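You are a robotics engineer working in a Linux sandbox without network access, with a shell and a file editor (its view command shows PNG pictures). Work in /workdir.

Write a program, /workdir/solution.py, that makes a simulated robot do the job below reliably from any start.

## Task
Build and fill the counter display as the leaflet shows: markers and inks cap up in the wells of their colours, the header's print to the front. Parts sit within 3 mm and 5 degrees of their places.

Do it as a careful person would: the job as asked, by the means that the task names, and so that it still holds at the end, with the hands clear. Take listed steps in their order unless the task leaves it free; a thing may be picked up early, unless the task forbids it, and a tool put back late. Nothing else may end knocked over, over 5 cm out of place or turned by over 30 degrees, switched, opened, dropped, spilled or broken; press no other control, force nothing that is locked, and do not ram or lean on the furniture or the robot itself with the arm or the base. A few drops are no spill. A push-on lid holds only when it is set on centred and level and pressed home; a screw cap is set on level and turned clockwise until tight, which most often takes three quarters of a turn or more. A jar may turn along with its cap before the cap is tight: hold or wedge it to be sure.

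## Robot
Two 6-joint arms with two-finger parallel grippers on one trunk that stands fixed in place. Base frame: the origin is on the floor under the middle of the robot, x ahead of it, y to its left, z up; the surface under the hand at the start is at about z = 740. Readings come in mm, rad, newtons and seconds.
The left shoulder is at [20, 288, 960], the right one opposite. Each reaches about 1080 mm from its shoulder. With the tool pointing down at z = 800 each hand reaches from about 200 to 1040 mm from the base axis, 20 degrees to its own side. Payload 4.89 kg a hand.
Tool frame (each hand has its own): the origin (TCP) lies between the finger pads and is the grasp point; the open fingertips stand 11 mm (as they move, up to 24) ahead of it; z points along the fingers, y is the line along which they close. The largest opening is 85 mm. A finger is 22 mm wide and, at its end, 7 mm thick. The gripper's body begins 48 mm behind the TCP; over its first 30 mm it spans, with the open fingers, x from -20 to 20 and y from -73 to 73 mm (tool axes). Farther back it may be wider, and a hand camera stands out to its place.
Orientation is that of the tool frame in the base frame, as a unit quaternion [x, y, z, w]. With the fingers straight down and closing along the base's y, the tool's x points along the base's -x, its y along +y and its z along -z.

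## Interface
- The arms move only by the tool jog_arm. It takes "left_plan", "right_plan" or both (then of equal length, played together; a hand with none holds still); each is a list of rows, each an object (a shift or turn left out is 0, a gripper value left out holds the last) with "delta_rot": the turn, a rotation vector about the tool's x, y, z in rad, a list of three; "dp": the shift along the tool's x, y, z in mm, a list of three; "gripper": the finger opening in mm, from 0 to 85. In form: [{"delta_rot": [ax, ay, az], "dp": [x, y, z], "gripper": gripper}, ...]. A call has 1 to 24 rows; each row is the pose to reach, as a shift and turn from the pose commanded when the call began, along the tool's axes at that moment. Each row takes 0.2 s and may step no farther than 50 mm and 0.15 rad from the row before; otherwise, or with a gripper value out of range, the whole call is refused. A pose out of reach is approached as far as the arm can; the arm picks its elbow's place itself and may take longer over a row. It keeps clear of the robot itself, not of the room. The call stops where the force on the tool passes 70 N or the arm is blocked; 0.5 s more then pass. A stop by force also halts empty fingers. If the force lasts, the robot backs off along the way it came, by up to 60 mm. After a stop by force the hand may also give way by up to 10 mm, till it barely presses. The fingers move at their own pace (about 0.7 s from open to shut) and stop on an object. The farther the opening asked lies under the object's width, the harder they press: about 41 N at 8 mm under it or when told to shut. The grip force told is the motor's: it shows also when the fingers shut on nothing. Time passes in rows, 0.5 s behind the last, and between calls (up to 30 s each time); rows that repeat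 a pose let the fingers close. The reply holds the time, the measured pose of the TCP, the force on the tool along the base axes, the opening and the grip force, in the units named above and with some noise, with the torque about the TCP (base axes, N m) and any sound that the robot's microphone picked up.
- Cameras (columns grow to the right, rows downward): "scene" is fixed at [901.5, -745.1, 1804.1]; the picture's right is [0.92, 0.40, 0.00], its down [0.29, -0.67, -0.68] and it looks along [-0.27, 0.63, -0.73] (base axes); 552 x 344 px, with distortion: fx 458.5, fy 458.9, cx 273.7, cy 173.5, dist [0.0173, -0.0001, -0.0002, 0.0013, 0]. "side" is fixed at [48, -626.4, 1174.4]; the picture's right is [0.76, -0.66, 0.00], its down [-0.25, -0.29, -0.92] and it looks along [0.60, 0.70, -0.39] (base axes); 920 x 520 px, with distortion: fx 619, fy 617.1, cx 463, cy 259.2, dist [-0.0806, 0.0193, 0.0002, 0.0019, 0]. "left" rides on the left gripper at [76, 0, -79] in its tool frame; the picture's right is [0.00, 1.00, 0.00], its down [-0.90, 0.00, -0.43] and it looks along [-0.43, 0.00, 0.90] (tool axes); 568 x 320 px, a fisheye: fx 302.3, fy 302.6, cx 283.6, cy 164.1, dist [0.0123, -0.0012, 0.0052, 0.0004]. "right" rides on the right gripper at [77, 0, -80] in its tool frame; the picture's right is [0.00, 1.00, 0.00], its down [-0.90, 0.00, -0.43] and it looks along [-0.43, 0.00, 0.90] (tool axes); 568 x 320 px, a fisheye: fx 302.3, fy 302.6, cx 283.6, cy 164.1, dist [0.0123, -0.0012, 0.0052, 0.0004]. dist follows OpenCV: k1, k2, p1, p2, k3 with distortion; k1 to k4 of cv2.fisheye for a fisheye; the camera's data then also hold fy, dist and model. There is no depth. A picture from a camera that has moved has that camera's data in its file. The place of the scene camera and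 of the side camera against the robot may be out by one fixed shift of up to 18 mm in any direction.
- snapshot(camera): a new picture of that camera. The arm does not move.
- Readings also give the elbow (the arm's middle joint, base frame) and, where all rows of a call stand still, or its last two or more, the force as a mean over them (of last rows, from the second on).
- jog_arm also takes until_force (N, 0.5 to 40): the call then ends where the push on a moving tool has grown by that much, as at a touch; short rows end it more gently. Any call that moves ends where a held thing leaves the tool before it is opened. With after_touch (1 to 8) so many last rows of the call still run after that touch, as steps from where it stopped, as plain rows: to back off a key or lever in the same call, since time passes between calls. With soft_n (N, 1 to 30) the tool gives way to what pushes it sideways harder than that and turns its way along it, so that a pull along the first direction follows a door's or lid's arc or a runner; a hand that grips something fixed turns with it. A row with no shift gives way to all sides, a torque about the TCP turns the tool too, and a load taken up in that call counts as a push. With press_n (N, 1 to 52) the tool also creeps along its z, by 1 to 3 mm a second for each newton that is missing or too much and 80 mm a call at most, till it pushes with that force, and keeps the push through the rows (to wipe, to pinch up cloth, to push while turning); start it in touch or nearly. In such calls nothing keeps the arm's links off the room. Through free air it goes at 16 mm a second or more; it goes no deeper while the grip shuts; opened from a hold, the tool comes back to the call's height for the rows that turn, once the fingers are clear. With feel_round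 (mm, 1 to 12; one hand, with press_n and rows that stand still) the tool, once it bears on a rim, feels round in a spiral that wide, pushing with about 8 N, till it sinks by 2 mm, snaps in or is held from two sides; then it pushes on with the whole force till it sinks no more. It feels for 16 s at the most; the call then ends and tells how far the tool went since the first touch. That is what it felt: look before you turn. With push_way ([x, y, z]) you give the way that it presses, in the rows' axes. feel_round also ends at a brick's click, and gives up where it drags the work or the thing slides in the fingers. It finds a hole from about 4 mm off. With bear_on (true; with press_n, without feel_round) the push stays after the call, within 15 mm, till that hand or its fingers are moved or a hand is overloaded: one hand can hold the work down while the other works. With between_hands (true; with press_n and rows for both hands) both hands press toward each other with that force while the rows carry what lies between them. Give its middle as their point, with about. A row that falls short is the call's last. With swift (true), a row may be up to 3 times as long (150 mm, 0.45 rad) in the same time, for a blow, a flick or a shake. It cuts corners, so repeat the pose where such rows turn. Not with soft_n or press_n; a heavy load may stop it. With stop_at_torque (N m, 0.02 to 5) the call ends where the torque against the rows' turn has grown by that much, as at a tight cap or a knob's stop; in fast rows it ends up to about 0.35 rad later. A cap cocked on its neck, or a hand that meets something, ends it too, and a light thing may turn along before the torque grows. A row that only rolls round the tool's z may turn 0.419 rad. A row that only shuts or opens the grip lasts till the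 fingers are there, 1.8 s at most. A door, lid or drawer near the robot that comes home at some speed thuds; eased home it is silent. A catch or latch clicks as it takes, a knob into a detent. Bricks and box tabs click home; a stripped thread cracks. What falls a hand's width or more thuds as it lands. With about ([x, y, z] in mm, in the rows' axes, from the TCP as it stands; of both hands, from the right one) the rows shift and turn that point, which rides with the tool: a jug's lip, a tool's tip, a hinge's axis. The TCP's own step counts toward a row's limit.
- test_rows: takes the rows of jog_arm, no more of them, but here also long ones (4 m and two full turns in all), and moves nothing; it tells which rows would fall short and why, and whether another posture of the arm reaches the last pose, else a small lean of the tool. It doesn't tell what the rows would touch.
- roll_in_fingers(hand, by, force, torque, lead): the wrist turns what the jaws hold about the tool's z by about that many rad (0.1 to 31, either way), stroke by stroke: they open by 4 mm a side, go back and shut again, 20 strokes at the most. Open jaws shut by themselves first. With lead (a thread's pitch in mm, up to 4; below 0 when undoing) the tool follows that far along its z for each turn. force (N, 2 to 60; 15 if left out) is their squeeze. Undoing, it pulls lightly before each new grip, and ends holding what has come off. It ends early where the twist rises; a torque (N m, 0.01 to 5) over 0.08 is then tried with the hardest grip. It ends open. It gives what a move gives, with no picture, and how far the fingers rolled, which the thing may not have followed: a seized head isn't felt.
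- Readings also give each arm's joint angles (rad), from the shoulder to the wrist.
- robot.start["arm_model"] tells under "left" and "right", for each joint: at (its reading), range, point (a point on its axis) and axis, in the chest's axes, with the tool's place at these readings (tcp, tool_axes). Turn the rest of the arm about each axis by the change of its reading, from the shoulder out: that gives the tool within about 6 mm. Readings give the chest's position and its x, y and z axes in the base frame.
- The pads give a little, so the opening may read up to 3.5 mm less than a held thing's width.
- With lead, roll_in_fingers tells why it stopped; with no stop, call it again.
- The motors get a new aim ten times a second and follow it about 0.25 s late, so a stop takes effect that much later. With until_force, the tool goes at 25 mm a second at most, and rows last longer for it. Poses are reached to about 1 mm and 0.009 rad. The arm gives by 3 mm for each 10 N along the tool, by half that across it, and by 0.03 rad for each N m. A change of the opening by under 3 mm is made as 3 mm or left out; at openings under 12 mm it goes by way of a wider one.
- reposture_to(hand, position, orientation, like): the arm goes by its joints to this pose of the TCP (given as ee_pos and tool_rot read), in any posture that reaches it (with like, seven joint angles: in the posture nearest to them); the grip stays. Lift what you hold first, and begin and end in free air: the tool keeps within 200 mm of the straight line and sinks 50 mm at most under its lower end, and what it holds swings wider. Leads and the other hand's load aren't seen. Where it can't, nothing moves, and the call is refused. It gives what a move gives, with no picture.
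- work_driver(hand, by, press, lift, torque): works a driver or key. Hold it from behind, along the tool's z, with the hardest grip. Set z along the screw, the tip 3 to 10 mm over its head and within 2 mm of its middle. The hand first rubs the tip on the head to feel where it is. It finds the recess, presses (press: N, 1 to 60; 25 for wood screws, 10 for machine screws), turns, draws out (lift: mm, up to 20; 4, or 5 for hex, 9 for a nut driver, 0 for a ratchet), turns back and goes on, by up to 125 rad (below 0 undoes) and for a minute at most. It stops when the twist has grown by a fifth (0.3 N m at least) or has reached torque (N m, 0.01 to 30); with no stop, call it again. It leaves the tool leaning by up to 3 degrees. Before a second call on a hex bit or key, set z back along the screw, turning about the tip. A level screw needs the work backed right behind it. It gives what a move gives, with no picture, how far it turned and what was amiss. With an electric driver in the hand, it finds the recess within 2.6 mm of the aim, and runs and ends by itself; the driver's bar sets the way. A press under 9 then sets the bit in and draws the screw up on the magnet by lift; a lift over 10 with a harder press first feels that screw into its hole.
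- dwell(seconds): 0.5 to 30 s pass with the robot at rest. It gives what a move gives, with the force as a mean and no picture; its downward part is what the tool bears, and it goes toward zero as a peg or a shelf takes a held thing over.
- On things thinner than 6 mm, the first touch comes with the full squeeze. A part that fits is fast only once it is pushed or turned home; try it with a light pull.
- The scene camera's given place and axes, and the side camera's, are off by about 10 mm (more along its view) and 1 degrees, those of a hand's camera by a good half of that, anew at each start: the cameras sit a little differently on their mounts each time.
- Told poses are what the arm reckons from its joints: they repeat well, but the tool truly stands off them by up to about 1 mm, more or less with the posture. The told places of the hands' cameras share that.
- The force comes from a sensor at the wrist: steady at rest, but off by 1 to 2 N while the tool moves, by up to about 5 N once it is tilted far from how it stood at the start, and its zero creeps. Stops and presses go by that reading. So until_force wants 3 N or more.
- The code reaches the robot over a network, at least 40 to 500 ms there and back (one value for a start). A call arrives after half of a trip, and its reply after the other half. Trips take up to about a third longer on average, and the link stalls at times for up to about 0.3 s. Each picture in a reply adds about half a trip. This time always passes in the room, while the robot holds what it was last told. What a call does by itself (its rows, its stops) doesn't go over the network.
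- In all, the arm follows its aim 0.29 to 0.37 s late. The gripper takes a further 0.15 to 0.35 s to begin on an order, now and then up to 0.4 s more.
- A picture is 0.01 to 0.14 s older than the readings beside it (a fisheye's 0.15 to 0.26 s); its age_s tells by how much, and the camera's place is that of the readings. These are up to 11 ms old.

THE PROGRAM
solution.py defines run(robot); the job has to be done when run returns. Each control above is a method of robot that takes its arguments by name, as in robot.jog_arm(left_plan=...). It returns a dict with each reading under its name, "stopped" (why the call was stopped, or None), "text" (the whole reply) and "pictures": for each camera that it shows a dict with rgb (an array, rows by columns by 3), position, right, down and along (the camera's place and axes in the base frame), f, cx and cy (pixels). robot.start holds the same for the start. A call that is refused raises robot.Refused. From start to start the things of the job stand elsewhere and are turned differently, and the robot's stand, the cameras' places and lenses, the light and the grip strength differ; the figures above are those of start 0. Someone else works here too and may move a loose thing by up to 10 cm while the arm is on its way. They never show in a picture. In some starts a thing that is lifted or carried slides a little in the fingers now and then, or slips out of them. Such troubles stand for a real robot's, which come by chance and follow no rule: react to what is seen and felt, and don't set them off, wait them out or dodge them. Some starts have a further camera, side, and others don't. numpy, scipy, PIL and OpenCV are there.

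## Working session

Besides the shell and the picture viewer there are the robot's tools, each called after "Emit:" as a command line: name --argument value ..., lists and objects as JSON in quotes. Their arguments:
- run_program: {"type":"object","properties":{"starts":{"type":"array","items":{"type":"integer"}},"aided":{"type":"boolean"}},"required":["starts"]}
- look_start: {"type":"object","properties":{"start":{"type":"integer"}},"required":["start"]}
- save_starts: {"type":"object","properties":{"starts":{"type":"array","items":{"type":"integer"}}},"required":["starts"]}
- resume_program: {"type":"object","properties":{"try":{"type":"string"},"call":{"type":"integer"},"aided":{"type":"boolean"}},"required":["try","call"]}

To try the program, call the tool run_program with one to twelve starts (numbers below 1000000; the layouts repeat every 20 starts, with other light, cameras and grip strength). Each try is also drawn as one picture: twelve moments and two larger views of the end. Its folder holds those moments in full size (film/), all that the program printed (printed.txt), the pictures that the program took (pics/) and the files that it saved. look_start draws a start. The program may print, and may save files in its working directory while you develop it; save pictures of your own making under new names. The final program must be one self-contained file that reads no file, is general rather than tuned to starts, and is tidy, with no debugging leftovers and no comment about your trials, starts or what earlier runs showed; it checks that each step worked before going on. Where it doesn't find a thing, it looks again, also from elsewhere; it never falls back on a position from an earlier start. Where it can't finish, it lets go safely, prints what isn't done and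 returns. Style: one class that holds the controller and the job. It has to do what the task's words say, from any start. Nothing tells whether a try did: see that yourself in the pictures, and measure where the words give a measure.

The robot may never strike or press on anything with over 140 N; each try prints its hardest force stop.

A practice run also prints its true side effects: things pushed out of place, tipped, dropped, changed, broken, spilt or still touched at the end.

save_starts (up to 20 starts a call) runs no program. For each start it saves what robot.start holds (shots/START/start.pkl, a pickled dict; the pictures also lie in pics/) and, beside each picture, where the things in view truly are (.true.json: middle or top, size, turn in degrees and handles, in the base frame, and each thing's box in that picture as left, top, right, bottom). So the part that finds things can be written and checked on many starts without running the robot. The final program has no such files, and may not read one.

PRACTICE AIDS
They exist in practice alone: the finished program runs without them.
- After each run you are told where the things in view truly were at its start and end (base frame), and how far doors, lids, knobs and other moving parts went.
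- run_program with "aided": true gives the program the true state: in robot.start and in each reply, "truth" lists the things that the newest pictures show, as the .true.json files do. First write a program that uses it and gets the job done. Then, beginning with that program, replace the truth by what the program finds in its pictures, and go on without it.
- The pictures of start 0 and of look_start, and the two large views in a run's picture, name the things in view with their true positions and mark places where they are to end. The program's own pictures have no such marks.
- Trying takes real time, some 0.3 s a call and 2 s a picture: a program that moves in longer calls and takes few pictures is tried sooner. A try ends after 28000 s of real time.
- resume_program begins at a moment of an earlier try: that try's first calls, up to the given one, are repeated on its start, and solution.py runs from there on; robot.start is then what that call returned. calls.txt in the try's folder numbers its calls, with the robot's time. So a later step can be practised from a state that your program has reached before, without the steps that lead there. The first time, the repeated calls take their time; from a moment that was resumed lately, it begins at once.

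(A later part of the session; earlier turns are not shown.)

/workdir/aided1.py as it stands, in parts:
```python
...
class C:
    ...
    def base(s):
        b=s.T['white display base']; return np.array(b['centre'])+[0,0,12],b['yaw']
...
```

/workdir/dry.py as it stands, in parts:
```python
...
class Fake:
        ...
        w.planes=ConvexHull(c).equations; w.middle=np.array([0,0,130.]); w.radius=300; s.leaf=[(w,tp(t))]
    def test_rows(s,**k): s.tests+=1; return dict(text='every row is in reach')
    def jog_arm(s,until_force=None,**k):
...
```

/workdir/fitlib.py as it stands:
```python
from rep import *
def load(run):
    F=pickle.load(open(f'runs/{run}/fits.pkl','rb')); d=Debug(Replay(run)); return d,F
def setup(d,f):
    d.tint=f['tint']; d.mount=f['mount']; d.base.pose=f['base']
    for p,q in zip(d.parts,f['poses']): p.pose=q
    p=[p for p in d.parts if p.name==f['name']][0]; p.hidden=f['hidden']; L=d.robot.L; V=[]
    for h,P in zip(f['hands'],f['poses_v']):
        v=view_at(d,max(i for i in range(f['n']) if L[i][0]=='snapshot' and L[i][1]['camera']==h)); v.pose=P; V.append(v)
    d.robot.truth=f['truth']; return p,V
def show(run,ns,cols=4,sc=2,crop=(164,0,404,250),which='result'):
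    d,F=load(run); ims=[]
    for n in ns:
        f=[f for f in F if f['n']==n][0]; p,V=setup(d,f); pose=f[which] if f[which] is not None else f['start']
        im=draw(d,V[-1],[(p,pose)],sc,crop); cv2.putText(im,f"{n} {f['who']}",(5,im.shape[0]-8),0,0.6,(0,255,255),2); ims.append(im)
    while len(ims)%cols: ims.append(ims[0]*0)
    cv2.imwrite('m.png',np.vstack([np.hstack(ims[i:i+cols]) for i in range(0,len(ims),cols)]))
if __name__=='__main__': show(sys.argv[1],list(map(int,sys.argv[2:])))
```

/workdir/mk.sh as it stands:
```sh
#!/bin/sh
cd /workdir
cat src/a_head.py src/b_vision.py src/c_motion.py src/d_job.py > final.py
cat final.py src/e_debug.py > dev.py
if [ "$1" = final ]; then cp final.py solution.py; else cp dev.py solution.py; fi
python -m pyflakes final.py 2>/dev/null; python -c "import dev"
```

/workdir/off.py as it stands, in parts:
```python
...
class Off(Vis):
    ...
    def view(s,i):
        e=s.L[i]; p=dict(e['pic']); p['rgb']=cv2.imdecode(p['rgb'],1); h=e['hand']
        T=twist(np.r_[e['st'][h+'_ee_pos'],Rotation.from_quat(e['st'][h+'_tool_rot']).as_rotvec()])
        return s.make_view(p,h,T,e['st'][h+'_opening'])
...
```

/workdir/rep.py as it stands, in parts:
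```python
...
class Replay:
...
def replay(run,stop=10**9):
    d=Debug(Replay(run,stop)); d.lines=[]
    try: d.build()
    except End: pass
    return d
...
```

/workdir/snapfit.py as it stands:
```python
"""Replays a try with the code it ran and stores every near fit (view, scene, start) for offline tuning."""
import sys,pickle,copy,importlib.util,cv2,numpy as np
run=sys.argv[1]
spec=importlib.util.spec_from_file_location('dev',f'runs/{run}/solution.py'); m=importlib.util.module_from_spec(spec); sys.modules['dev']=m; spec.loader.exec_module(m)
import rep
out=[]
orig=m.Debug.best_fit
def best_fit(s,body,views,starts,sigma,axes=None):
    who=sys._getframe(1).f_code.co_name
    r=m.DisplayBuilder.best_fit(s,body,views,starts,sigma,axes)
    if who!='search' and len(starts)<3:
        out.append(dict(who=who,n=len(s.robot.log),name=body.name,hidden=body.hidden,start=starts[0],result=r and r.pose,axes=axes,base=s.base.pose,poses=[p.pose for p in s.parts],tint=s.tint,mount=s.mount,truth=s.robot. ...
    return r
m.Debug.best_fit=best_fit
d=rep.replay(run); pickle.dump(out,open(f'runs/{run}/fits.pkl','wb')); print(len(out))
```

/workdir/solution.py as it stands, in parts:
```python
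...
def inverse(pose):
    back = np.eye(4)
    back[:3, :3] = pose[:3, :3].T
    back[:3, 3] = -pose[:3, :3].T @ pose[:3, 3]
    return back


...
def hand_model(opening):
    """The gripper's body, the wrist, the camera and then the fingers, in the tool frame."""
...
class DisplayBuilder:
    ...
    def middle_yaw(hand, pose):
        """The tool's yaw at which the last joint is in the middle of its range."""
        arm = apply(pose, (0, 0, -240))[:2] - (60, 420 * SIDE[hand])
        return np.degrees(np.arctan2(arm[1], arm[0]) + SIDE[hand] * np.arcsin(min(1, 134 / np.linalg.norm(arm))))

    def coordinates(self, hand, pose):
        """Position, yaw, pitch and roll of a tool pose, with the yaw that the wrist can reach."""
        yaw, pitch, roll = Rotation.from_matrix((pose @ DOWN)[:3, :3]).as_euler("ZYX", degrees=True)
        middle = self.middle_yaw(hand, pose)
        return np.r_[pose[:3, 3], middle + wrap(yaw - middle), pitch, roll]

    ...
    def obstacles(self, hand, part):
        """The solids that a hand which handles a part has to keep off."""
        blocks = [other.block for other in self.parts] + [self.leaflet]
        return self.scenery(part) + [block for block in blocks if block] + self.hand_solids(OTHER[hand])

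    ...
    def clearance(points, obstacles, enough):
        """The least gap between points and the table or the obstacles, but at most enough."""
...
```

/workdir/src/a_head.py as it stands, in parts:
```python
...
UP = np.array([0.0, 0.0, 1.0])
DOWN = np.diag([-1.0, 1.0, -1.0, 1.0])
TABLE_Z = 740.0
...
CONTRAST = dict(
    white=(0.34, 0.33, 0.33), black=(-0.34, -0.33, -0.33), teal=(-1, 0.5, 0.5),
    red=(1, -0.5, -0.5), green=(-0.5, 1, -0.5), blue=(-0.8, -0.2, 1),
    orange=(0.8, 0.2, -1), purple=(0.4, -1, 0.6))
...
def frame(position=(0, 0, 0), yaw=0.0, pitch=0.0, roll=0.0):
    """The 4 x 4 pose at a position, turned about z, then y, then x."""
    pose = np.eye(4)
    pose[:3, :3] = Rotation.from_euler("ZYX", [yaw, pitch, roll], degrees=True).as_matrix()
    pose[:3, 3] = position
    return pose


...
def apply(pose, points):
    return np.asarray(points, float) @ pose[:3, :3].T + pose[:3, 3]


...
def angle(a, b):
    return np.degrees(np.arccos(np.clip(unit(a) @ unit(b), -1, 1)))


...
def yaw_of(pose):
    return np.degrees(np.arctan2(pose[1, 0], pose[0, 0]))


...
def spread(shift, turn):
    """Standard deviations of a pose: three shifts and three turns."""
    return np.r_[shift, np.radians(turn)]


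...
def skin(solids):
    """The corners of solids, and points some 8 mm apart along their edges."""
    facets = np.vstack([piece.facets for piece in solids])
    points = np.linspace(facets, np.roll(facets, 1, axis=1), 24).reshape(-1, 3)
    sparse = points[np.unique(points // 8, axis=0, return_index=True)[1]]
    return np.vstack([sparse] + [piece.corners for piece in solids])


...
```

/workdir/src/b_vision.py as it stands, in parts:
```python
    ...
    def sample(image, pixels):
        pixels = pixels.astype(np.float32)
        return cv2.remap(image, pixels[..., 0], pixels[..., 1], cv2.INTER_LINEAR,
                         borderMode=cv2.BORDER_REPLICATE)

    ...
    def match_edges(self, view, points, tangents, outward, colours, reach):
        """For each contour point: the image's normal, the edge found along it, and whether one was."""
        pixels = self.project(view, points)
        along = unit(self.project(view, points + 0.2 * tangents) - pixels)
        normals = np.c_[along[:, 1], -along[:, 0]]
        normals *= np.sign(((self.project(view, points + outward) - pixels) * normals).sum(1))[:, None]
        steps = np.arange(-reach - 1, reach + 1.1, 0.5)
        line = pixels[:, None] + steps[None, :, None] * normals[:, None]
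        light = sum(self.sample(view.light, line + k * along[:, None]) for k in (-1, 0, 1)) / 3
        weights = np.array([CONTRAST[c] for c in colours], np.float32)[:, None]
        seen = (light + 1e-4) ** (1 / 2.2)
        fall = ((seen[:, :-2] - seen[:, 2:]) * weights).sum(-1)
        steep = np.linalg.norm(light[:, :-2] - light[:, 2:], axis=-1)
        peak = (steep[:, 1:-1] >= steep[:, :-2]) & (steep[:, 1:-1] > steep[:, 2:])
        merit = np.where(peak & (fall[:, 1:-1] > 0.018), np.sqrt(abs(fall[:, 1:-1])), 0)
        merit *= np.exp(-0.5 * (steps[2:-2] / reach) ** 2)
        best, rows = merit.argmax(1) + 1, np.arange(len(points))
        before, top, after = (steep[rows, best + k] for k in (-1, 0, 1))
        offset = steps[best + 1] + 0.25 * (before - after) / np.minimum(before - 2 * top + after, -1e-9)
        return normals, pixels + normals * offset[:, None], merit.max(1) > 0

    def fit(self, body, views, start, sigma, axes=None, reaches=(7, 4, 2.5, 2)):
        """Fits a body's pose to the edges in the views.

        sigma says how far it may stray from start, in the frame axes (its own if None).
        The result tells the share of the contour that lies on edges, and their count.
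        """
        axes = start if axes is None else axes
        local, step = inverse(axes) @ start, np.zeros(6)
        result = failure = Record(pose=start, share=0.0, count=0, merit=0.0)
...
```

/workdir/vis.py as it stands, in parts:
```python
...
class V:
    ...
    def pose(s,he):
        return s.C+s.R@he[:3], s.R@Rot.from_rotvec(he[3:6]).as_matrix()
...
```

View /workdir/start0/pics/000_scene.png

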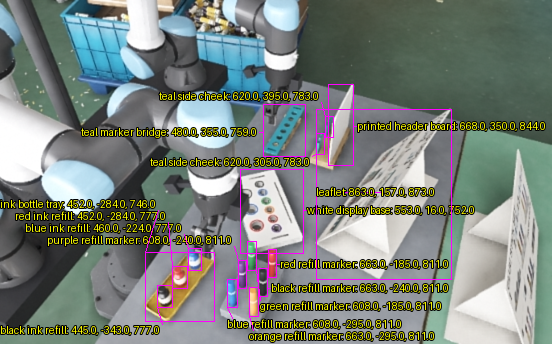

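View /workdir/m.png

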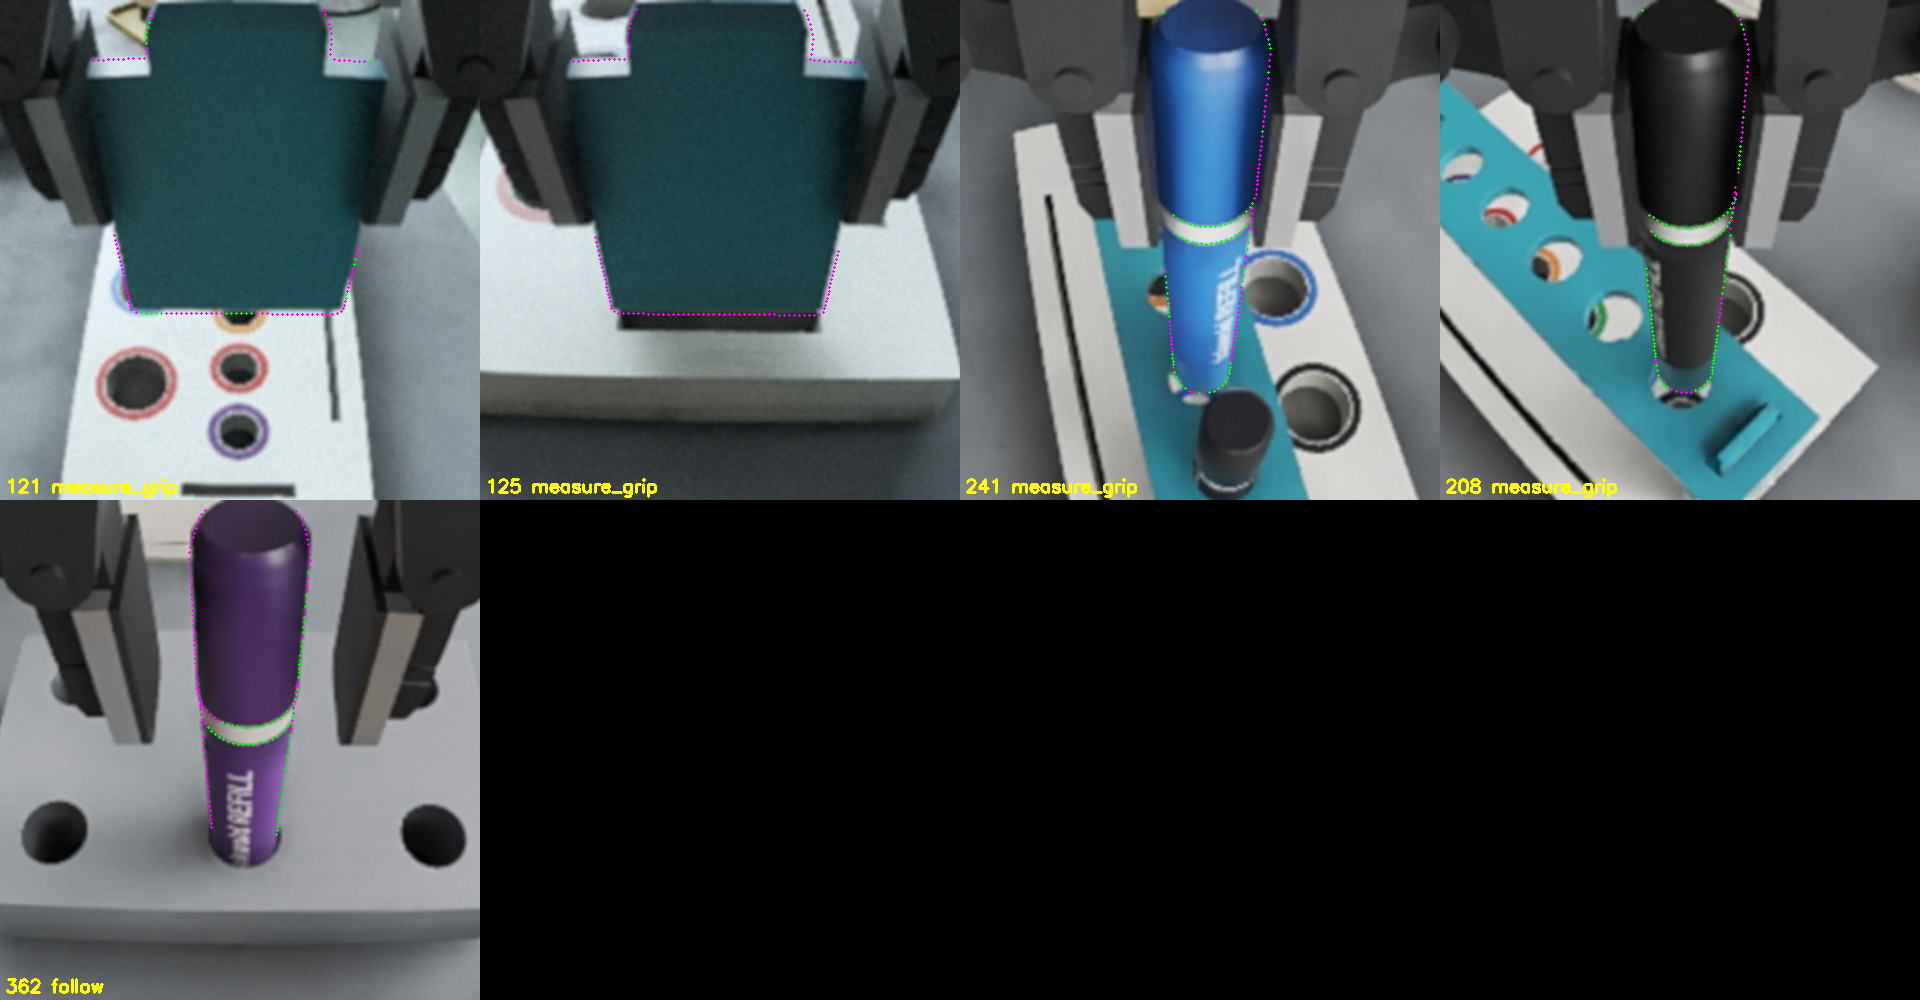

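```bash
cd /workdir && python snapfit.py 010_start17 && python - <<'E'
import re
s=open('src/b_vision.py').read()
old=s[s.index("        steps = np.arange(-reach - 1"):s.index("    def fit(self")]
new='''        steps = np.arange(-reach - 2, reach + 2.1, 0.5)
        line = pixels[:, None] + steps[None, :, None] * normals[:, None]
        light = sum(self.sample(view.light, line + k * along[:, None]) for k in (-1, 0, 1)) / 3
        seen = (light + 1e-4) ** (1 / 2.2)
        level = (seen * np.array([CONTRAST[c] for c in colours])[:, None]).sum(-1) / (seen.mean(-1) + 0.3)
        fall = np.maximum(level[:, 3:-5] - level[:, 5:-3], 0.5 * (level[:, :-8] - level[:, 8:]))
        steep = np.linalg.norm(light[:, 2:-4] - light[:, 4:-2], axis=-1)
        change = np.linalg.norm(seen[:, 3:-5] - seen[:, 5:-3], axis=-1)
        peak = (steep[:, 1:-1] >= steep[:, :-2]) & (steep[:, 1:-1] > steep[:, 2:])
        merit = np.where(peak & (fall > 0.015) & (change > 0.025), (abs(fall) * change) ** 0.3, 0)
        merit *= np.exp(-0.5 * (steps[4:-4] / reach) ** 2)
        best, rows = merit.argmax(1) + 1, np.arange(len(points))
        before, top, after = (steep[rows, best + k] for k in (-1, 0, 1))
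        offset = steps[best + 3] + 0.25 * (before - after) / np.minimum(before - 2 * top + after, -1e-9)
        return normals, pixels + normals * offset[:, None], merit.max(1) > 0

'''
open('old_match.txt','w').write(old)
open('src/b_vision.py','w').write(s.replace(old,new))
E
./mk.sh
cat > ev.py <<'E'
from fitlib import *
import re
def truepos(d,p,pose):
    key = dict(cheek='cheek', bridge='bridge', header='header', marker=p.colour + ' refill marker', ink=p.colour + ' ink refill')[p.kind]
    c = apply(pose, (p.skin.min(0) + p.skin.max(0)) / 2); T=[t for t in d.robot.truth if key in t['name']]
    if not T: return None
    t=min(T,key=lambda t:np.linalg.norm(c-t['centre'])); return c-t['centre'],t['tilt']
for run in sys.argv[1:]:
  d,F=load(run)
  for f in F:
    p,V=setup(d,f); st=f['start']
    if f['who']=='measure_grip':
        tool=f['axes']; ax=frame(tool[:3,3],yaw_of(tool@DOWN)); r=d.fit(p,V,st,spread((0.5,0.5,4),(0.4,0.6,0.4)),ax)
    elif f['who']=='follow': r=d.fit(p,V,st,spread((4, 4, 0.5), (0.7, 0.7, 3)),frame(st[:3,3]))
    else: r=d.fit(p,V,st,spread((0.6, 0.6, 3), (1.5, 1.5, 0.7)),frame(st[:3,3]))
    e=truepos(d,p,r.pose)
    print(f['n'],f['who'][:3],p.name[:3]+p.kind[0],f"{r.share:.2f}",r.count,e and e[0].round(1),f"{angle(r.pose[:3,2],UP):.1f}/{e and e[1]}",end=' | ')
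  print()
E
python ev.py 010_start9 010_start17 | fold -w 4000; python fitlib.py 010_start9 121 125 241 208 362 173 469 571
```

```text
first cheek: the base is not to be seen
first cheek: it is not where it was
first cheek: there is no room to take it
first cheek: there is no room to take it
first cheek: there is no room to take it
first cheek: there is no room to take it
Stopped: the first cheek could not be put in
Not done: first cheek, second cheek, bridge, black marker, blue marker, green marker, orange marker, red marker, purple marker, black ink, blue ink, red ink, header
8
72 fol firc 0.97 29 [-1.4  0.1 -0.1] 0.2/0 | 77 fol firc 0.92 97 [-1.9 -1.1  0. ] 0.3/0 | 80 fol firc 0.93 111 [-2.2 -1.2  0.2] 0.3/0 | 84 mea firc 0.92 107 [-1.5 -0.9  0.1] 0.6/0 | 88 mea firc 0.83 94 [-0.8  1.3  0.7] 1.1/0 | 92 mea firc 0.91 105 [-1.3  1.4  0.5] 0.6/1 | 98 con firc 0.93 95 [-1.3 -0.  -0.3] 0.6/0 | 103 fol secc 0.93 38 [-0.9 -0.4 -0.3] 0.2/0 | 110 fol secc 0.91 96 [-1.9 -0.9 -0.2] 0.2/0 | 113 fol secc 0.93 111 [-2.3 -1.1  0.1] 0.3/0 | 117 mea secc 0.94 111 [-1.9 -0.7  0.3] 0.6/0 | 121 mea secc 0.72 83 [-0.9  0.9  0.3] 0.3/1 | 125 mea secc 0.86 100 [-1.   0.5  0.4] 0.5/1 | 139 mea secc 0.75 88 [-0.7  0.9  0.4] 0.3/1 | 145 mea secc 0.87 101 [-0.6  0.4  0.5] 0.6/1 | 151 con secc 0.91 92 [-1.   0.4 -0.6] 0.5/0 | 157 fol brib 0.96 440 [-1.4 -0.8 -1. ] 0.1/0 | 160 fol brib 0.91 436 [-1.6 -1.  -0.6] 0.3/0 | 162 fol brib 0.65 275 [-1.8 -0.8 -0.4] 0.1/0 | 166 mea brib 0.57 213 [-1.4 -1.  -0.4] 0.2/0 | 170 mea brib 0.59 226 [-1.2  0.3 -0.2] 0.2/0 | 173 mea brib 0.64 247 [-1.  -0.  -1.2] 0.5/0 | 180 con brib 0.76 376 [-1.5  0.1 -0.8] 0.4/0 | 188 fol blam 0.89 31 [-0.8  0.8  0.5] 0.8/0 | 191 fol blam 0.75 90 [-0.6  1.2  0.3] 0.1/0 | 197 fol blam 0.77 141 [-0.5  1.4  0.5] 0.1/0 | 201 mea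 blam 0.59 94 [-1.2  1.5  0. ] 0.3/1 | 205 mea blam 0.58 83 [-1.2  1.6 -3.1] 0.3/3 | 208 mea blam 0.73 111 [-0.   1.5 -1.7] 0.2/1 | 216 con blam 0.85 83 [-0.7  1.  -0.8] 0.1/0 | 221 fol blum 0.86 61 [-0.2  1.2  0.3] 0.2/0 | 225 fol blum 0.91 109 [ 0.   0.6 -0. ] 0.7/0 | 230 fol blum 0.81 149 [-0.   0.6  0.2] 0.5/0 | 234 mea blum 0.91 107 [-0.6  0.9  0.1] 0.2/0 | 238 mea blum 0.62 97 [-1.5  0.9  1. ] 0.5/0 | 241 mea blum 0.54 80 [-1.1  1.6 -0.3] 0.4/1 | 248 con blum 0.72 69 [-1.4  1.6 -1. ] 0.4/0 | 253 fol grem 0.84 57 [-0.5  1.2  0.4] 0.3/0 | 256 fol grem 0.93 115 [-0.2  1.2  0.3] 0.7/0 | 259 fol grem 0.83 152 [-0.2  1.5  0.4] 1.1/0 | 263 mea grem 0.65 93 [-1.   1.6  0.3] 0.9/1 | 267 mea grem 0.61 97 [-1.3  1.7 -1. ] 0.0/0 | 271 mea grem 0.65 98 [-0.5  1.4 -0.7] 0.4/0 | 281 con grem 0.83 80 [-1.2  1.5 -1.8] 0.3/0 | 286 fol oram 0.88 63 [-0.8  1.5  0.5] 0.5/0 | 291 fol oram 0.89 107 [-0.1  0.9  0.3] 0.3/0 | 294 fol oram 0.85 154 [-0.2  1.2  0.5] 0.0/0 | 298 mea oram 0.82 106 [-0.7  1.3 -0.1] 0.1/0 | 302 mea oram 0.68 107 [-0.8  1.7 -1. ] 0.1/0 | 305 mea oram 0.76 109 [-0.6  1.6 -0.7] 0.2/0 | 315 con oram 0.93 91 [-0.8  1.3 -2.5] 0.4/0 | 320 fol redm 0.93 63 [-1.   1.3  0.6] 0.2/0 | 324 fol redm 0.91 110 [-0.   1.1  0.3] 0.4/0 | 327 fol redm 0.84 154 [-0.4  1.3  0.4] 0.2/0 | 331 mea redm 0.92 111 [-1.1  1.6  0.3] 0.3/0 | 335 mea redm 0.71 107 [-0.7  1.4 -0.6] 0.4/0 | 338 mea redm 0.73 110 [-0.8  1.5 -1.2] 0.2/0 | 348 con redm 0.90 83 [-1.1  1.2 -1.7] 0.2/0 | 353 fol purm 0.89 64 [-0.3  1.   0.4] 0.3/0 | 359 fol purm 0.91 109 [0.2 1.  0. ] 0.7/0 | 362 fol purm 0.78 143 [0.2 1.  0.2] 0.6/0 | 375 con purm 0.00 0 [-71.4 354.4   2.2] 0.0/0 | 381 fol purm 0.82 27 [0.1 1.2 0.2] 0.3/0 | 385 fol purm 0.91 111 [ 0.2  1.  -0. ] 0.7/0 | 387 fol purm 0.82 147 [0.3 0.9 0.1] 0.7/0 | 400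 con purm 0.00 0 [-71.3 354.4   2.2] 0.0/0 | 406 fol purm 0.84 27 [-0.9  0.7  0.4] 0.6/0 | 410 fol purm 0.87 105 [-0.1  1.2  0. ] 0.3/0 | 416 fol purm 0.79 145 [0.1 1.1 0.1] 0.3/0 | 420 mea purm 0.77 102 [-1.2  1.3 -0.1] 0.3/0 | 424 mea purm 0.82 121 [-1.   1.2 -0.8] 0.6/1 | 428 mea purm 0.68 108 [-1.4  1.1 -1.4] 0.1/0 | 437 con purm 0.89 92 [-0.5  1.5 -2.1] 0.3/0 | 444 fol blai 0.65 63 [-1.2  0.9  0.3] 0.5/0 | 448 fol blai 0.76 125 [-0.4  1.5  0.1] 0.6/0 | 452 fol blai 0.77 178 [-0.9  1.4  0.2] 0.5/0 | 456 mea blai 0.88 185 [-0.9  1.3  0.1] 0.5/0 | 464 mea blai 0.75 146 [-0.8 -0.3  1. ] 0.8/0 | 469 mea blai 0.67 132 [-0.7  0.7 -0.1] 0.3/1 | 477 con blai 0.88 84 [-1.2  0.7 -0.1] 0.0/0 | 482 fol blui 0.83 82 [-1.1  1.2 -0. ] 0.3/0 | 485 fol blui 0.87 144 [-1.3  1.1 -0.1] 0.2/0 | 487 fol blui 0.79 184 [-1.4  0.9  0.1] 0.3/0 | 491 mea blui 0.90 188 [-0.6  1.1 -0.3] 0.4/0 | 496 mea blui 0.90 181 [-1.3  0.7 -0.2] 0.3/0 | 501 mea blui 0.79 156 [-1.5  0.1 -0.2] 0.2/0 | 510 con blui
 0.82 80 [-1.8  0.3 -0.4] 0.7/0 | 516 fol redi 0.78 78 [-1.5  1.   0.1] 0.1/0 | 519 fol redi 0.77 127 [-1.2  0.6 -0. ] 0.3/0 | 525 fol redi 0.69 161 [-1.2  0.7  0.1] 0.3/0 | 529 mea redi 0.86 184 [-1.3  1.4 -0.1] 0.4/0 | 534 mea redi 0.92 181 [-0.8  0.3  0.1] 0.3/1 | 538 mea redi 0.87 151 [-1.2 -0.1  0.4] 0.3/1 | 546 con redi 0.80 68 [-1.4  1.  -0.5] 0.6/0 | 557 fol heah 1.00 137 [-0.5 -2.3 -0.3] 1.0/1 | 561 fol heah 1.00 228 [-0.2 -1.9 -0.1] 0.9/1 | 567 fol heah 1.00 153 [-0.1 -1.4  0.2] 0.9/1 | 571 mea heah 1.00 118 [-0.  -1.6 -0.1] 0.7/1 | 609 con heah 0.00 0 [-197.4 -303.9   -7.3] 0.0/6 | 617 fol heah 1.00 166 [-1.4 -4.4  0.6] 6.9/6 | 622 fol heah 1.00 237 [-1.  -4.8  0.6] 6.8/6 | 627 fol heah 1.00 155 [-1.1 -5.2  0.8] 6.7/6 | 631 mea heah 1.00 120 [-1.1 -5.   0.3] 6.5/6 | 671 con heah 0.00 0 [-196.8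 -302.7   -7.3] 0.0/6 | 679 fol heah 1.00 166 [-1.1 -2.7 -0.1] 6.7/6 | 683 fol heah 1.00 234 [-0.9 -3.6  0.1] 6.5/6 | 685 fol heah 1.00 158 [-1.  -4.1  0.3] 6.4/6 | 689 mea heah 1.00 120 [-0.7 -4.6 -1.1] 6.3/7 | 
72 fol firc 0.97 31 [-1.   0.4 -0.1] 0.1/0 | 77 fol firc 0.90 95 [-1.4  0.4 -0.3] 0.3/0 | 79 fol firc 0.94 96 [-1.4  0.6 -0.1] 0.0/0 | 83 mea firc 1.00 100 [-1.2  0.4 -0.6] 0.5/0 | 87 mea firc 0.92 95 [-0.9  0.9 -2.2] 0.6/4 | 95 mea firc 0.94 101 [-0.8  1.7 -1.9] 0.3/5 | 97 mea firc 0.84 51 [-1.1  1.9 -2. ] 0.3/4 | 151 fol firc 0.00 0 [-0.6 89.7 52.5] 0.7/0 | 
```

View /workdir/m.png

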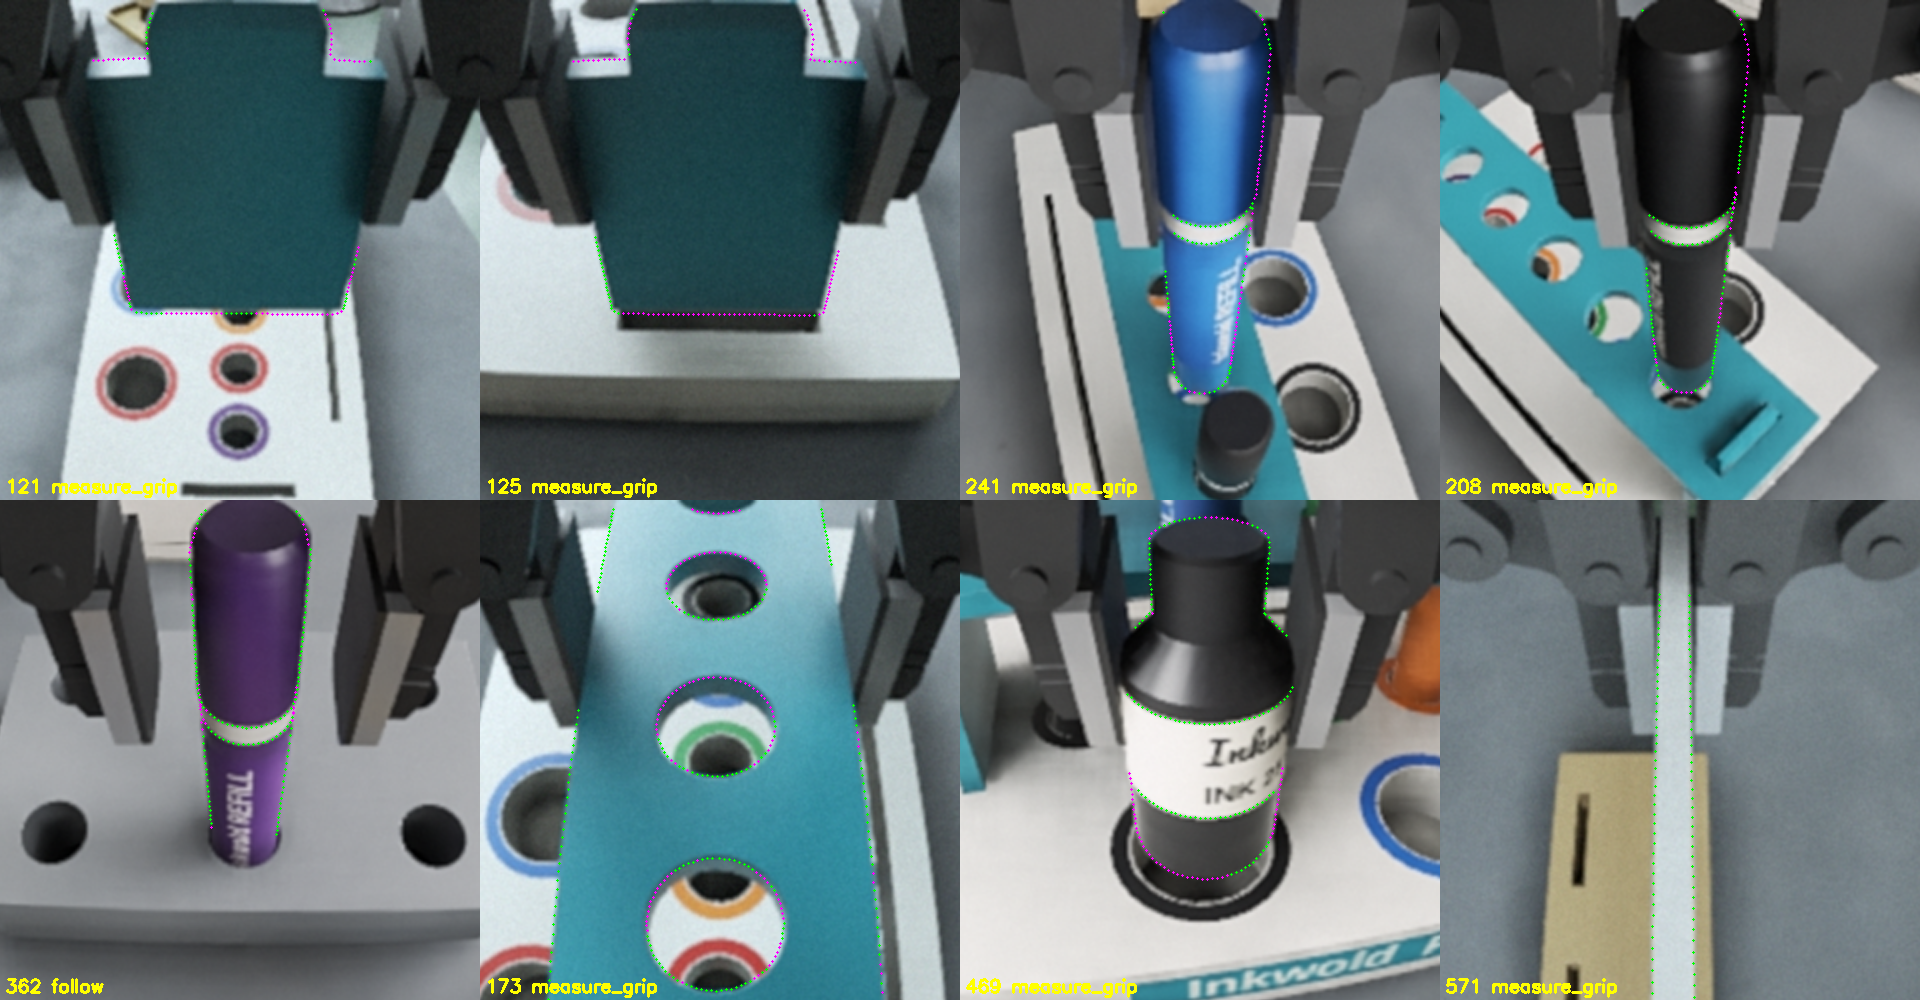

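```bash
cd /workdir && grep -v '   base' runs/010_start9/trace.txt | sed -n '/INSTALL header/,$p' | head -30; cat > t2.py <<'E'
import sys,importlib.util
run='010_start9'
spec=importlib.util.spec_from_file_location('dev',f'runs/{run}/solution.py'); m=importlib.util.module_from_spec(spec); sys.modules['dev']=m; spec.loader.exec_module(m)
from rep import *
d=replay(run,572)
L=d.robot.L
for i in range(546,578):
    if L[i][0]=='test_rows': print(i,L[i][2]['text'][:300])
    else: print(i,L[i][0])
p=d.parts[-1]; print(d.base.pose[:3,3],yaw_of(d.base.pose))
pose=d.base.pose@p.goal@inverse(d.load.in_hand); print(d.coordinates('left',pose),d.middle_yaw('left',pose))
body=apply(pose,skin(hand_model(p.opening)))
for ob in d.obstacles('left',p): print(round(d.clearance(np.vstack([body,body+30*UP]),[ob],100),1),end=' ')
print(d.leaflet[1][:3,3],yaw_of(d.leaflet[1]))
E
python t2.py | tail -45; cat dry.py
```

```text
[546 823s] INSTALL header
[553 832s]   grasp [566. 348. 926.  90.  -0.  -1.] 0.2
[557 839s]    follow header 1 1.0 137 err [-0.5 -2.3 -0.3] tilt 1.0/1
[561 846s]    follow header 1 1.0 228 err [-0.2 -1.9 -0.1] tilt 0.9/1
[567 854s]    follow header 1 1.0 153 err [-0.1 -1.4  0.2] tilt 0.9/1
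[571 858s]    measure_grip header 2 1.0 118 err [ 0.  -2.1 -0.4] tilt 0.9/1
[571 858s]    slide 0.8 [  1.2  -0.3 182.3]
[572 858s] CLEAR
[575 863s]   touch [ 0.4 -0.3 17.3] [0.0, -1.6, 1.4] 
[599 871s] CLEAR
[609 885s]    confirm header NONE 0.17 13 True err [-197.4 -303.9   -7.3] tilt 0.0/6
[609 885s]    search header 40 0.83 647 err [-0.7 -1.2  0.6] tilt 6.8/6
[609 885s]    search header 40 0.83 646 err [-0.8 -1.2  0.7] tilt 6.8/6
[609 885s]    search header 40 0.64 503 err [-7.5 -3.4 11.3] tilt 9.5/6
[609 885s]    search header 30 0.45 358 err [-14.8  -4.6  22. ] tilt 7.5/6
[613 885s]   grasp [564. 337. 935.  90.  -6.  -2.] 0.2
[617 903s]    follow header 1 1.0 166 err [-1.4 -4.4  0.6] tilt 6.9/6
[622 911s]    follow header 1 1.0 237 err [-1.  -4.8  0.6] tilt 6.8/6
[627 918s]    follow header 1 1.0 155 err [-1.1 -5.2  0.8] tilt 6.7/6
[631 922s]    measure_grip header 2 1.0 120 err [-1.1 -5.5 -0. ] tilt 6.1/6
[631 922s]    slide 0.7 [  3.    0.6 182. ]
[632 922s] CLEAR
[661 938s] CLEAR
[671 952s]    confirm header NONE 0.22 16 True err [-196.8 -302.7   -7.3] tilt 0.0/6
[671 952s]    search header 40 0.82 630 err [ 0.2 -0.8 -0.1] tilt 6.6/6
[671 952s]    search header 40 0.82 632 err [ 0.1 -0.8 -0. ] tilt 6.6/6
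[671 952s]    search header 40 0.62 484 err [-7.   0.4 11.7] tilt 9.2/6
[675 952s]   grasp [565. 336. 934.  90.  -6.  -2.] 0.2
[679 970s]    follow header 1 1.0 166 err [-1.1 -2.7 -0.1] tilt 6.7/6
[683 977s]    follow header 1 1.0 234 err [-0.9 -3.6  0.1] tilt 6.5/6
import sys,json,glob,pickle,time
from final import *
np.set_printoptions(suppress=True,linewidth=170)
def truth(n):
    T={}
    for f in glob.glob(f'shots/{n}/pics/*.true.json'):
        for t in json.load(open(f))['things']: T[(t['name'],tuple(t['centre']))]=t
    return list(T.values())
def tp(t): return frame((*t['centre'][:2],t['foot_top_z'][0]),t['yaw'])
class Fake:
    class Refused(Exception): pass
    def __init__(s,n):
        s.start=pickle.load(open(f'shots/{n}/start.pkl','rb')); s.st={k:v for k,v in s.start.items() if k!='pictures'}; s.st['stopped']=None; s.calls=0; s.rows=0; s.tests=0; s.gap=(999,); s.T=truth(n)
        t=[t for t in s.T if t['name']=='leaflet'][0]
        w=solid(None,(0,210,96),(1,210,96)); c=np.array([(x,y,z) for x in(-210,210) for y,z in((-96,0),(96,0),(45,265),(96,265))],float)
        w.planes=ConvexHull(c).equations; w.middle=np.array([0,0,130.]); w.radius=300; s.leaf=[(w,tp(t))]
    def test_rows(s,**k): s.tests+=1; return dict(text='every row is in reach')
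    def jog_arm(s,until_force=None,**k):
        (p,rows),=k.items(); h=p[:-5]; T0=s.b.tool(h); s.calls+=1; s.rows+=len(rows); s.st=dict(s.st); s.st['stopped']=None; prev=np.eye(4); assert len(rows)<=24
        body=skin(hand_model(s.st[h+'_opening']))[::4]; L=s.b.load
        if L and L.hand==h: body=np.vstack([body,apply(L.in_hand,L.part.skin)])
        for r in rows:
            d=twist(np.r_[r.get('dp',[0,0,0]),r.get('delta_rot',[0,0,0])]); u=untwist(inverse(prev)@d); prev=d
            assert np.linalg.norm(u[:3])<=50 and np.linalg.norm(u[3:])<=.15,u
            T=T0@d
            if 'gripper' in r: s.st[h+'_opening']=max(r['gripper'],s.b.cur.width) if r['gripper']<s.b.cur.width else r['gripper']
            g=float(distance(s.leaf[0][0],apply(inverse(s.leaf[0][1]),apply(T,body))).min())
            if g<s.gap[0]: s.gap=(round(g),s.b.cur.name,h,T[:3,3].round())
        s.st[h+'_ee_pos']=T[:3,3]; s.st[h+'_tool_rot']=Rotation.from_matrix(T[:3,:3]).as_quat(); return s.st
class Dry(DisplayBuilder):
    def snapshot(s,h): return h
    def calibrate(s,h):
        s.park(OTHER[h]); s.set_base(tp([t for t in s.robot.T if 'base' in t['name']][0]))
        s.look(h,(480,0,740),0,18,440)
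        for yaw,pitch,away in ((0,15,340),(-70,-5,350),(-130,15,330),(-30,-15,400),(60,20,330)): s.look(h,apply(s.base.pose,24*UP),yaw*SIDE[h],pitch,away)
    def find(s,part,anywhere=False):
        key=dict(cheek='cheek',bridge='bridge',header='header',marker=part.colour+' refill marker',ink=part.colour+' ink refill')[part.kind]
        t=[t for t in s.robot.T if key in t['name']][part.name=='second cheek']; part.pose=tp(t); part.seen=part.pose[:3,3]
        x,y,z=part.holder; part.block=solid(None,(0,x,y),(z,x,y)),at_height(part.pose,740)
    def leaflet_block(s,v): return s.robot.leaf[0]
    def follow(s,p,v): pass
    def measure_grip(s,v): return 0
    def views_of_base(s,h,w): return [h]
    def confirm(s,p,v): p.placed=True; p.pose=s.base.pose@p.goal; return True
    def install(s,p): s.cur=p; super().install(p)
    def choose_grasp(s,h,p):
        r=super().choose_grasp(h,p); s.out.append(s.coordinates(h,r)[3:5].round().astype(int).tolist()); return r
    def insert(s,h,p,spin,w):
        s.out[-1]+=[round(s.coordinates(h,s.tool(h))[3]),round(s.tool(h)[2,3])]; return super().insert(h,p,spin,w)
for n in map(int,sys.argv[1:]):
    r=Fake(n); b=Dry(r); r.b=b; b.cur=b.parts[0]; b.out=[]; t=time.time(); b.build()
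    print(n,round(yaw_of(b.base.pose)),round(time.time()-t),'s',r.calls,r.rows,r.tests,r.gap,str(b.out).replace(' ',''))Traceback (most recent call last):
  File "/workdir/t2.py", line 5, in <module>
    d=replay(run,572)
  File "/workdir/rep.py", line 20, in replay
    d=Debug(Replay(run,stop)); d.lines=[]
            ~~~~~~^^^^^^^^^^
  File "/workdir/rep.py", line 12, in __init__
    s.L=pickle.load(open(f'runs/{run}/log.pkl','rb')); s.start=unpack(s.L[0][2]); s.log=[0]; s.truth=[]; s.stop=stop
                    ~~~~^^^^^^^^^^^^^^^^^^^^^^^^^^^^
FileNotFoundError: [Errno 2] No such file or directory: 'runs/<function run at 0x7fdec0c4ed40>/log.pkl'
```

```bash
cd /workdir && sed -i "s/^d=replay(run,572)/d=replay('010_start9',572)/" t2.py && python t2.py | tail -36
```

```text
replay ends at 572 jog_arm
546 jog_arm
547 jog_arm
548 jog_arm
549 every row is in reach
550 every row is in reach
551 every row is in reach
552 every row is in reach
553 jog_arm
554 jog_arm
555 jog_arm
556 snapshot
557 jog_arm
558 jog_arm
559 jog_arm
560 snapshot
561 jog_arm
562 jog_arm
563 jog_arm
564 jog_arm
565 jog_arm
566 snapshot
567 jog_arm
568 jog_arm
569 jog_arm
570 snapshot
571 left hand would fall short: row 5, 6 (row 5: joint 6 at its end (1 is at the shoulder); short by 34.0 mm and 1.92 rad; another posture of the arm reaches the last pose)
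572 jog_arm
573 jog_arm
574 jog_arm
575 jog_arm
576 jog_arm
577 jog_arm
[423.13  29.16 739.31] 75.00295434062578
[ 369.81   44.75  927.7  -104.8    -0.76   -0.04] -34.09653609597461
100 100 100 100 100 86.9 69.4 69.4 75.3 68.8 62.8 46.1 68.0 62.0 25.8 68.7 62.7 25.3 68.3 62.3 43.6 69.1 69.1 74.2 100 100 100 100 100 100 100 100 100 100 100 100 100 100 100 100 100 100 100 100 100 100 100 100 100 100 100 100 100 100 100 100 100 100 [675.31 -34.   740.  ] -92.99999999999999
```

```bash
cd /workdir && cat > t3.py <<'E'
from fitlib import *
d,F=load('010_start9')
for f in F:
    if f['who']=='follow': continue
    p,V=setup(d,f)
    if f['who']=='confirm': p.pose=f['start']
    level=frame((*d.base.pose[:2,3],TABLE_Z),yaw_of(d.base.pose))
    r=d.fit(d.base,V[-1:],level,spread((4,4,.7),(.1,.1,2)),reaches=(9,6,4,2.5,2))
    if r.count: print(f['n'],f['name'][:3]+p.kind[0],f"{r.share:.2f}",r.count,r.pose[:3,3].round(1),end=' | ')
print([ (t['name'],t['centre']) for t in d.robot.truth if 'base' in t['name']])
L=d.robot.L
for i in list(range(562,576)): 
    if 'left_opening' in L[i][2]: print(i,L[i][0],L[i][2]['left_opening'],L[i][2]['left_contact_force'],L[i][2]['stopped'])
L=Replay('010_start17').L
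for i in list(range(80,104)): 
    if 'left_opening' in L[i][2]: print(i,L[i][0],L[i][2]['left_ee_pos'],L[i][2]['left_opening'],L[i][2]['left_contact_force'],L[i][2]['left_moment'],(L[i][2]['stopped'] or '')[:50])
E
python t3.py
```

```text
88 firc 1.00 365 [424.1  29.7 739.7] | 92 firc 1.00 544 [423.6  29.7 739.8] | 98 firc 0.95 427 [424.   29.2 739.5] | 117 secc 0.85 95 [421.6  28.9 739.2] | 121 secc 0.98 369 [423.9  28.9 739.8] | 125 secc 0.81 209 [423.5  28.9 740. ] | 139 secc 0.90 407 [424.2  28.  740. ] | 145 secc 0.75 187 [423.3  28.4 740.1] | 151 secc 0.89 567 [423.7  28.5 739.9] | 170 brib 1.00 117 [423.7  28.9 740.1] | 173 brib 1.00 302 [423.6  28.7 739.6] | 180 brib 1.00 491 [423.6  28.6 739.7] | 201 blam 0.97 356 [423.6  29.6 740.5] | 205 blam 0.99 320 [423.8  29.4 739.9] | 208 blam 1.00 341 [423.4  29.4 740.1] | 216 blam 1.00 409 [423.1  29.4 739.9] | 238 blum 1.00 348 [423.7  29.5 739.5] | 241 blum 1.00 370 [423.4  29.8 739.8] | 248 blum 1.00 410 [423.5  29.6 739.9] | 263 grem 0.92 302 [423.4  29.5 739.9] | 267 grem 1.00 360 [423.4  29.4 739.6] | 271 grem 1.00 407 [423.5  29.6 739.5] | 281 grem 1.00 441 [423.4  29.5 739.5] | 298 oram 1.00 41 [423.8  29.6 739.9] | 302 oram 1.00 359 [423.6  28.4 739.3] | 305 oram 1.00 411 [423.3  29.6 739.6] | 315 oram 1.00 427 [423.4  29.7 739.4] | 331 redm 1.00 239 [423.8  29.5 740.1] | 335 redm 1.00 309 [423.6  29.7 739.4] | 338 redm 1.00 361 [423.1  29.5 739.7] | 348 redm 1.00 370 [423.3  29.6 739.6] | 375 purm 0.99 144 [423.3  29.8 739.9] | 400 purm 0.99 145 [423.3  29.8 739.8] | 420 purm 0.98 162 [422.9  29.8 739.8] | 424 purm 1.00 246 [423.6  29.4 739.5] | 428 purm 1.00 304 [423.3  29.4 739.5] | 437 purm 1.00 309 [423.5  29.3 739.5] | 464 blai 1.00 399 [423.   29.5 740. ] | 469 blai 0.97 559 [422.9  29.1 739.9] | 477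 blai 0.96 579 [423.2  29.1 739.7] | 491 blui 0.91 162 [423.8  29.7 739.7] | 496 blui 1.00 427 [422.7  29.2 740. ] | 501 blui 0.99 576 [423.1  29.  739.8] | 510 blui 0.98 582 [423.3  29.1 739.5] | 529 redi 1.00 126 [424.2  30.  739.7] | 534 redi 0.98 394 [423.4  29.6 739.6] | 538 redi 0.99 443 [423.2  29.1 739.7] | 546 redi 0.99 503 [423.1  29.2 739.3] | 609 heah 0.85 88 [423.5  28.5 739.7] | 671 heah 0.90 89 [424.2  28.7 739.8] | [('white display base', [425.0, 29.0, 752.0])]
562 jog_arm 25.6 [0.2, 0.2, 0.2] None
563 jog_arm 25.6 [0.4, 0.4, -0.1] None
564 jog_arm 25.6 [0.0, 0.4, 0.2] None
565 jog_arm 25.6 [-0.1, 0.4, 0.0] None
567 jog_arm 4.0 [0.2, 0.4, 0.4] None
568 jog_arm 4.0 [0.2, 0.3, 0.2] None
569 jog_arm 4.0 [0.3, 0.5, -1.0] None
572 jog_arm 4.0 [-0.1, 0.8, -1.1] None
573 jog_arm 4.0 [0.3, 0.6, -0.3] None
574 jog_arm 4.0 [0.0, -1.6, 1.4] stopped in row 9 (left hand): the force on the tool changed by as much as was asked; the commanded pose now lies on the row's line, as far along as the tool got
575 jog_arm 24.8 [0.3, 0.4, 0.1] None
80 jog_arm [568.8, 395.4, 800.1] 50.0 [0.0, 0.0, 0.2] [-0.03, 0.0, 0.01] 
81 jog_arm [568.9, 395.6, 839.9] 50.0 [0.0, -0.3, -1.1] [0.02, -0.03, -0.02] 
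84 jog_arm [568.6, 394.9, 1037.5] 50.0 [0.1, -0.2, -1.2] [0.01, 0.0, -0.02] 
85 jog_arm [609.9, -68.5, 1036.0] 50.0 [-0.5, 0.5, -0.5] [-0.07, -0.05, 0.0] 
87 jog_arm [611.3, -68.2, 1036.6] 50.0 [-0.4, 0.2, -0.6] [-0.03, -0.04, 0.0] 
88 jog_arm [612.1, -68.8, 1036.6] 50.0 [-0.4, 0.2, -0.1] [-0.02, -0.04, -0.01] 
89 jog_arm [611.8, -68.2, 1036.5] 50.0 [-0.7, -0.3, -0.5] [0.03, -0.1, 0.01] 
90 jog_arm [611.8, -68.2, 1036.8] 50.0 [-0.1, 0.4, -0.1] [-0.05, -0.02, -0.01] 
91 jog_arm [612.2, -68.3, 938.8] 50.0 [-0.1, 0.1, 0.0] [-0.01, 0.01, 0.02] 
92 jog_arm [611.4, -68.6, 840.9] 50.0 [-0.2, -0.2, 0.3] [0.03, -0.01, 0.01] 
93 jog_arm [611.5, -68.2, 826.0] 50.0 [0.0, -0.5, 0.3] [0.08, 0.01, 0.01] 
95 jog_arm [612.3, -68.9, 812.0] 50.0 [0.6, 0.3, 0.5] [-0.08, 0.06, -0.28] stopped in row 10 (left hand): the force on the to
97 jog_arm [611.9, -69.3, 826.7] 50.0 [0.1, 0.3, -4.6] [-0.42, -0.11, 0.03] 
99 jog_arm [612.4, -69.9, 906.4] 50.0 [0.1, -0.5, -4.7] [-0.32, -0.17, -0.01] 
100 jog_arm [612.5, -69.2, 1080.1] 50.0 [-0.1, -0.7, -4.9] [-0.25, -0.23, 0.01] 
101 jog_arm [380.5, 429.8, 1081.5] 50.0 [8.6, 0.6, -2.1] [0.13, -0.49, 0.12] 
103 jog_arm [378.9, 429.8, 1082.3] 50.0 [0.0, 0.1, -0.7] [-0.01, 0.02, -0.01] 
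```

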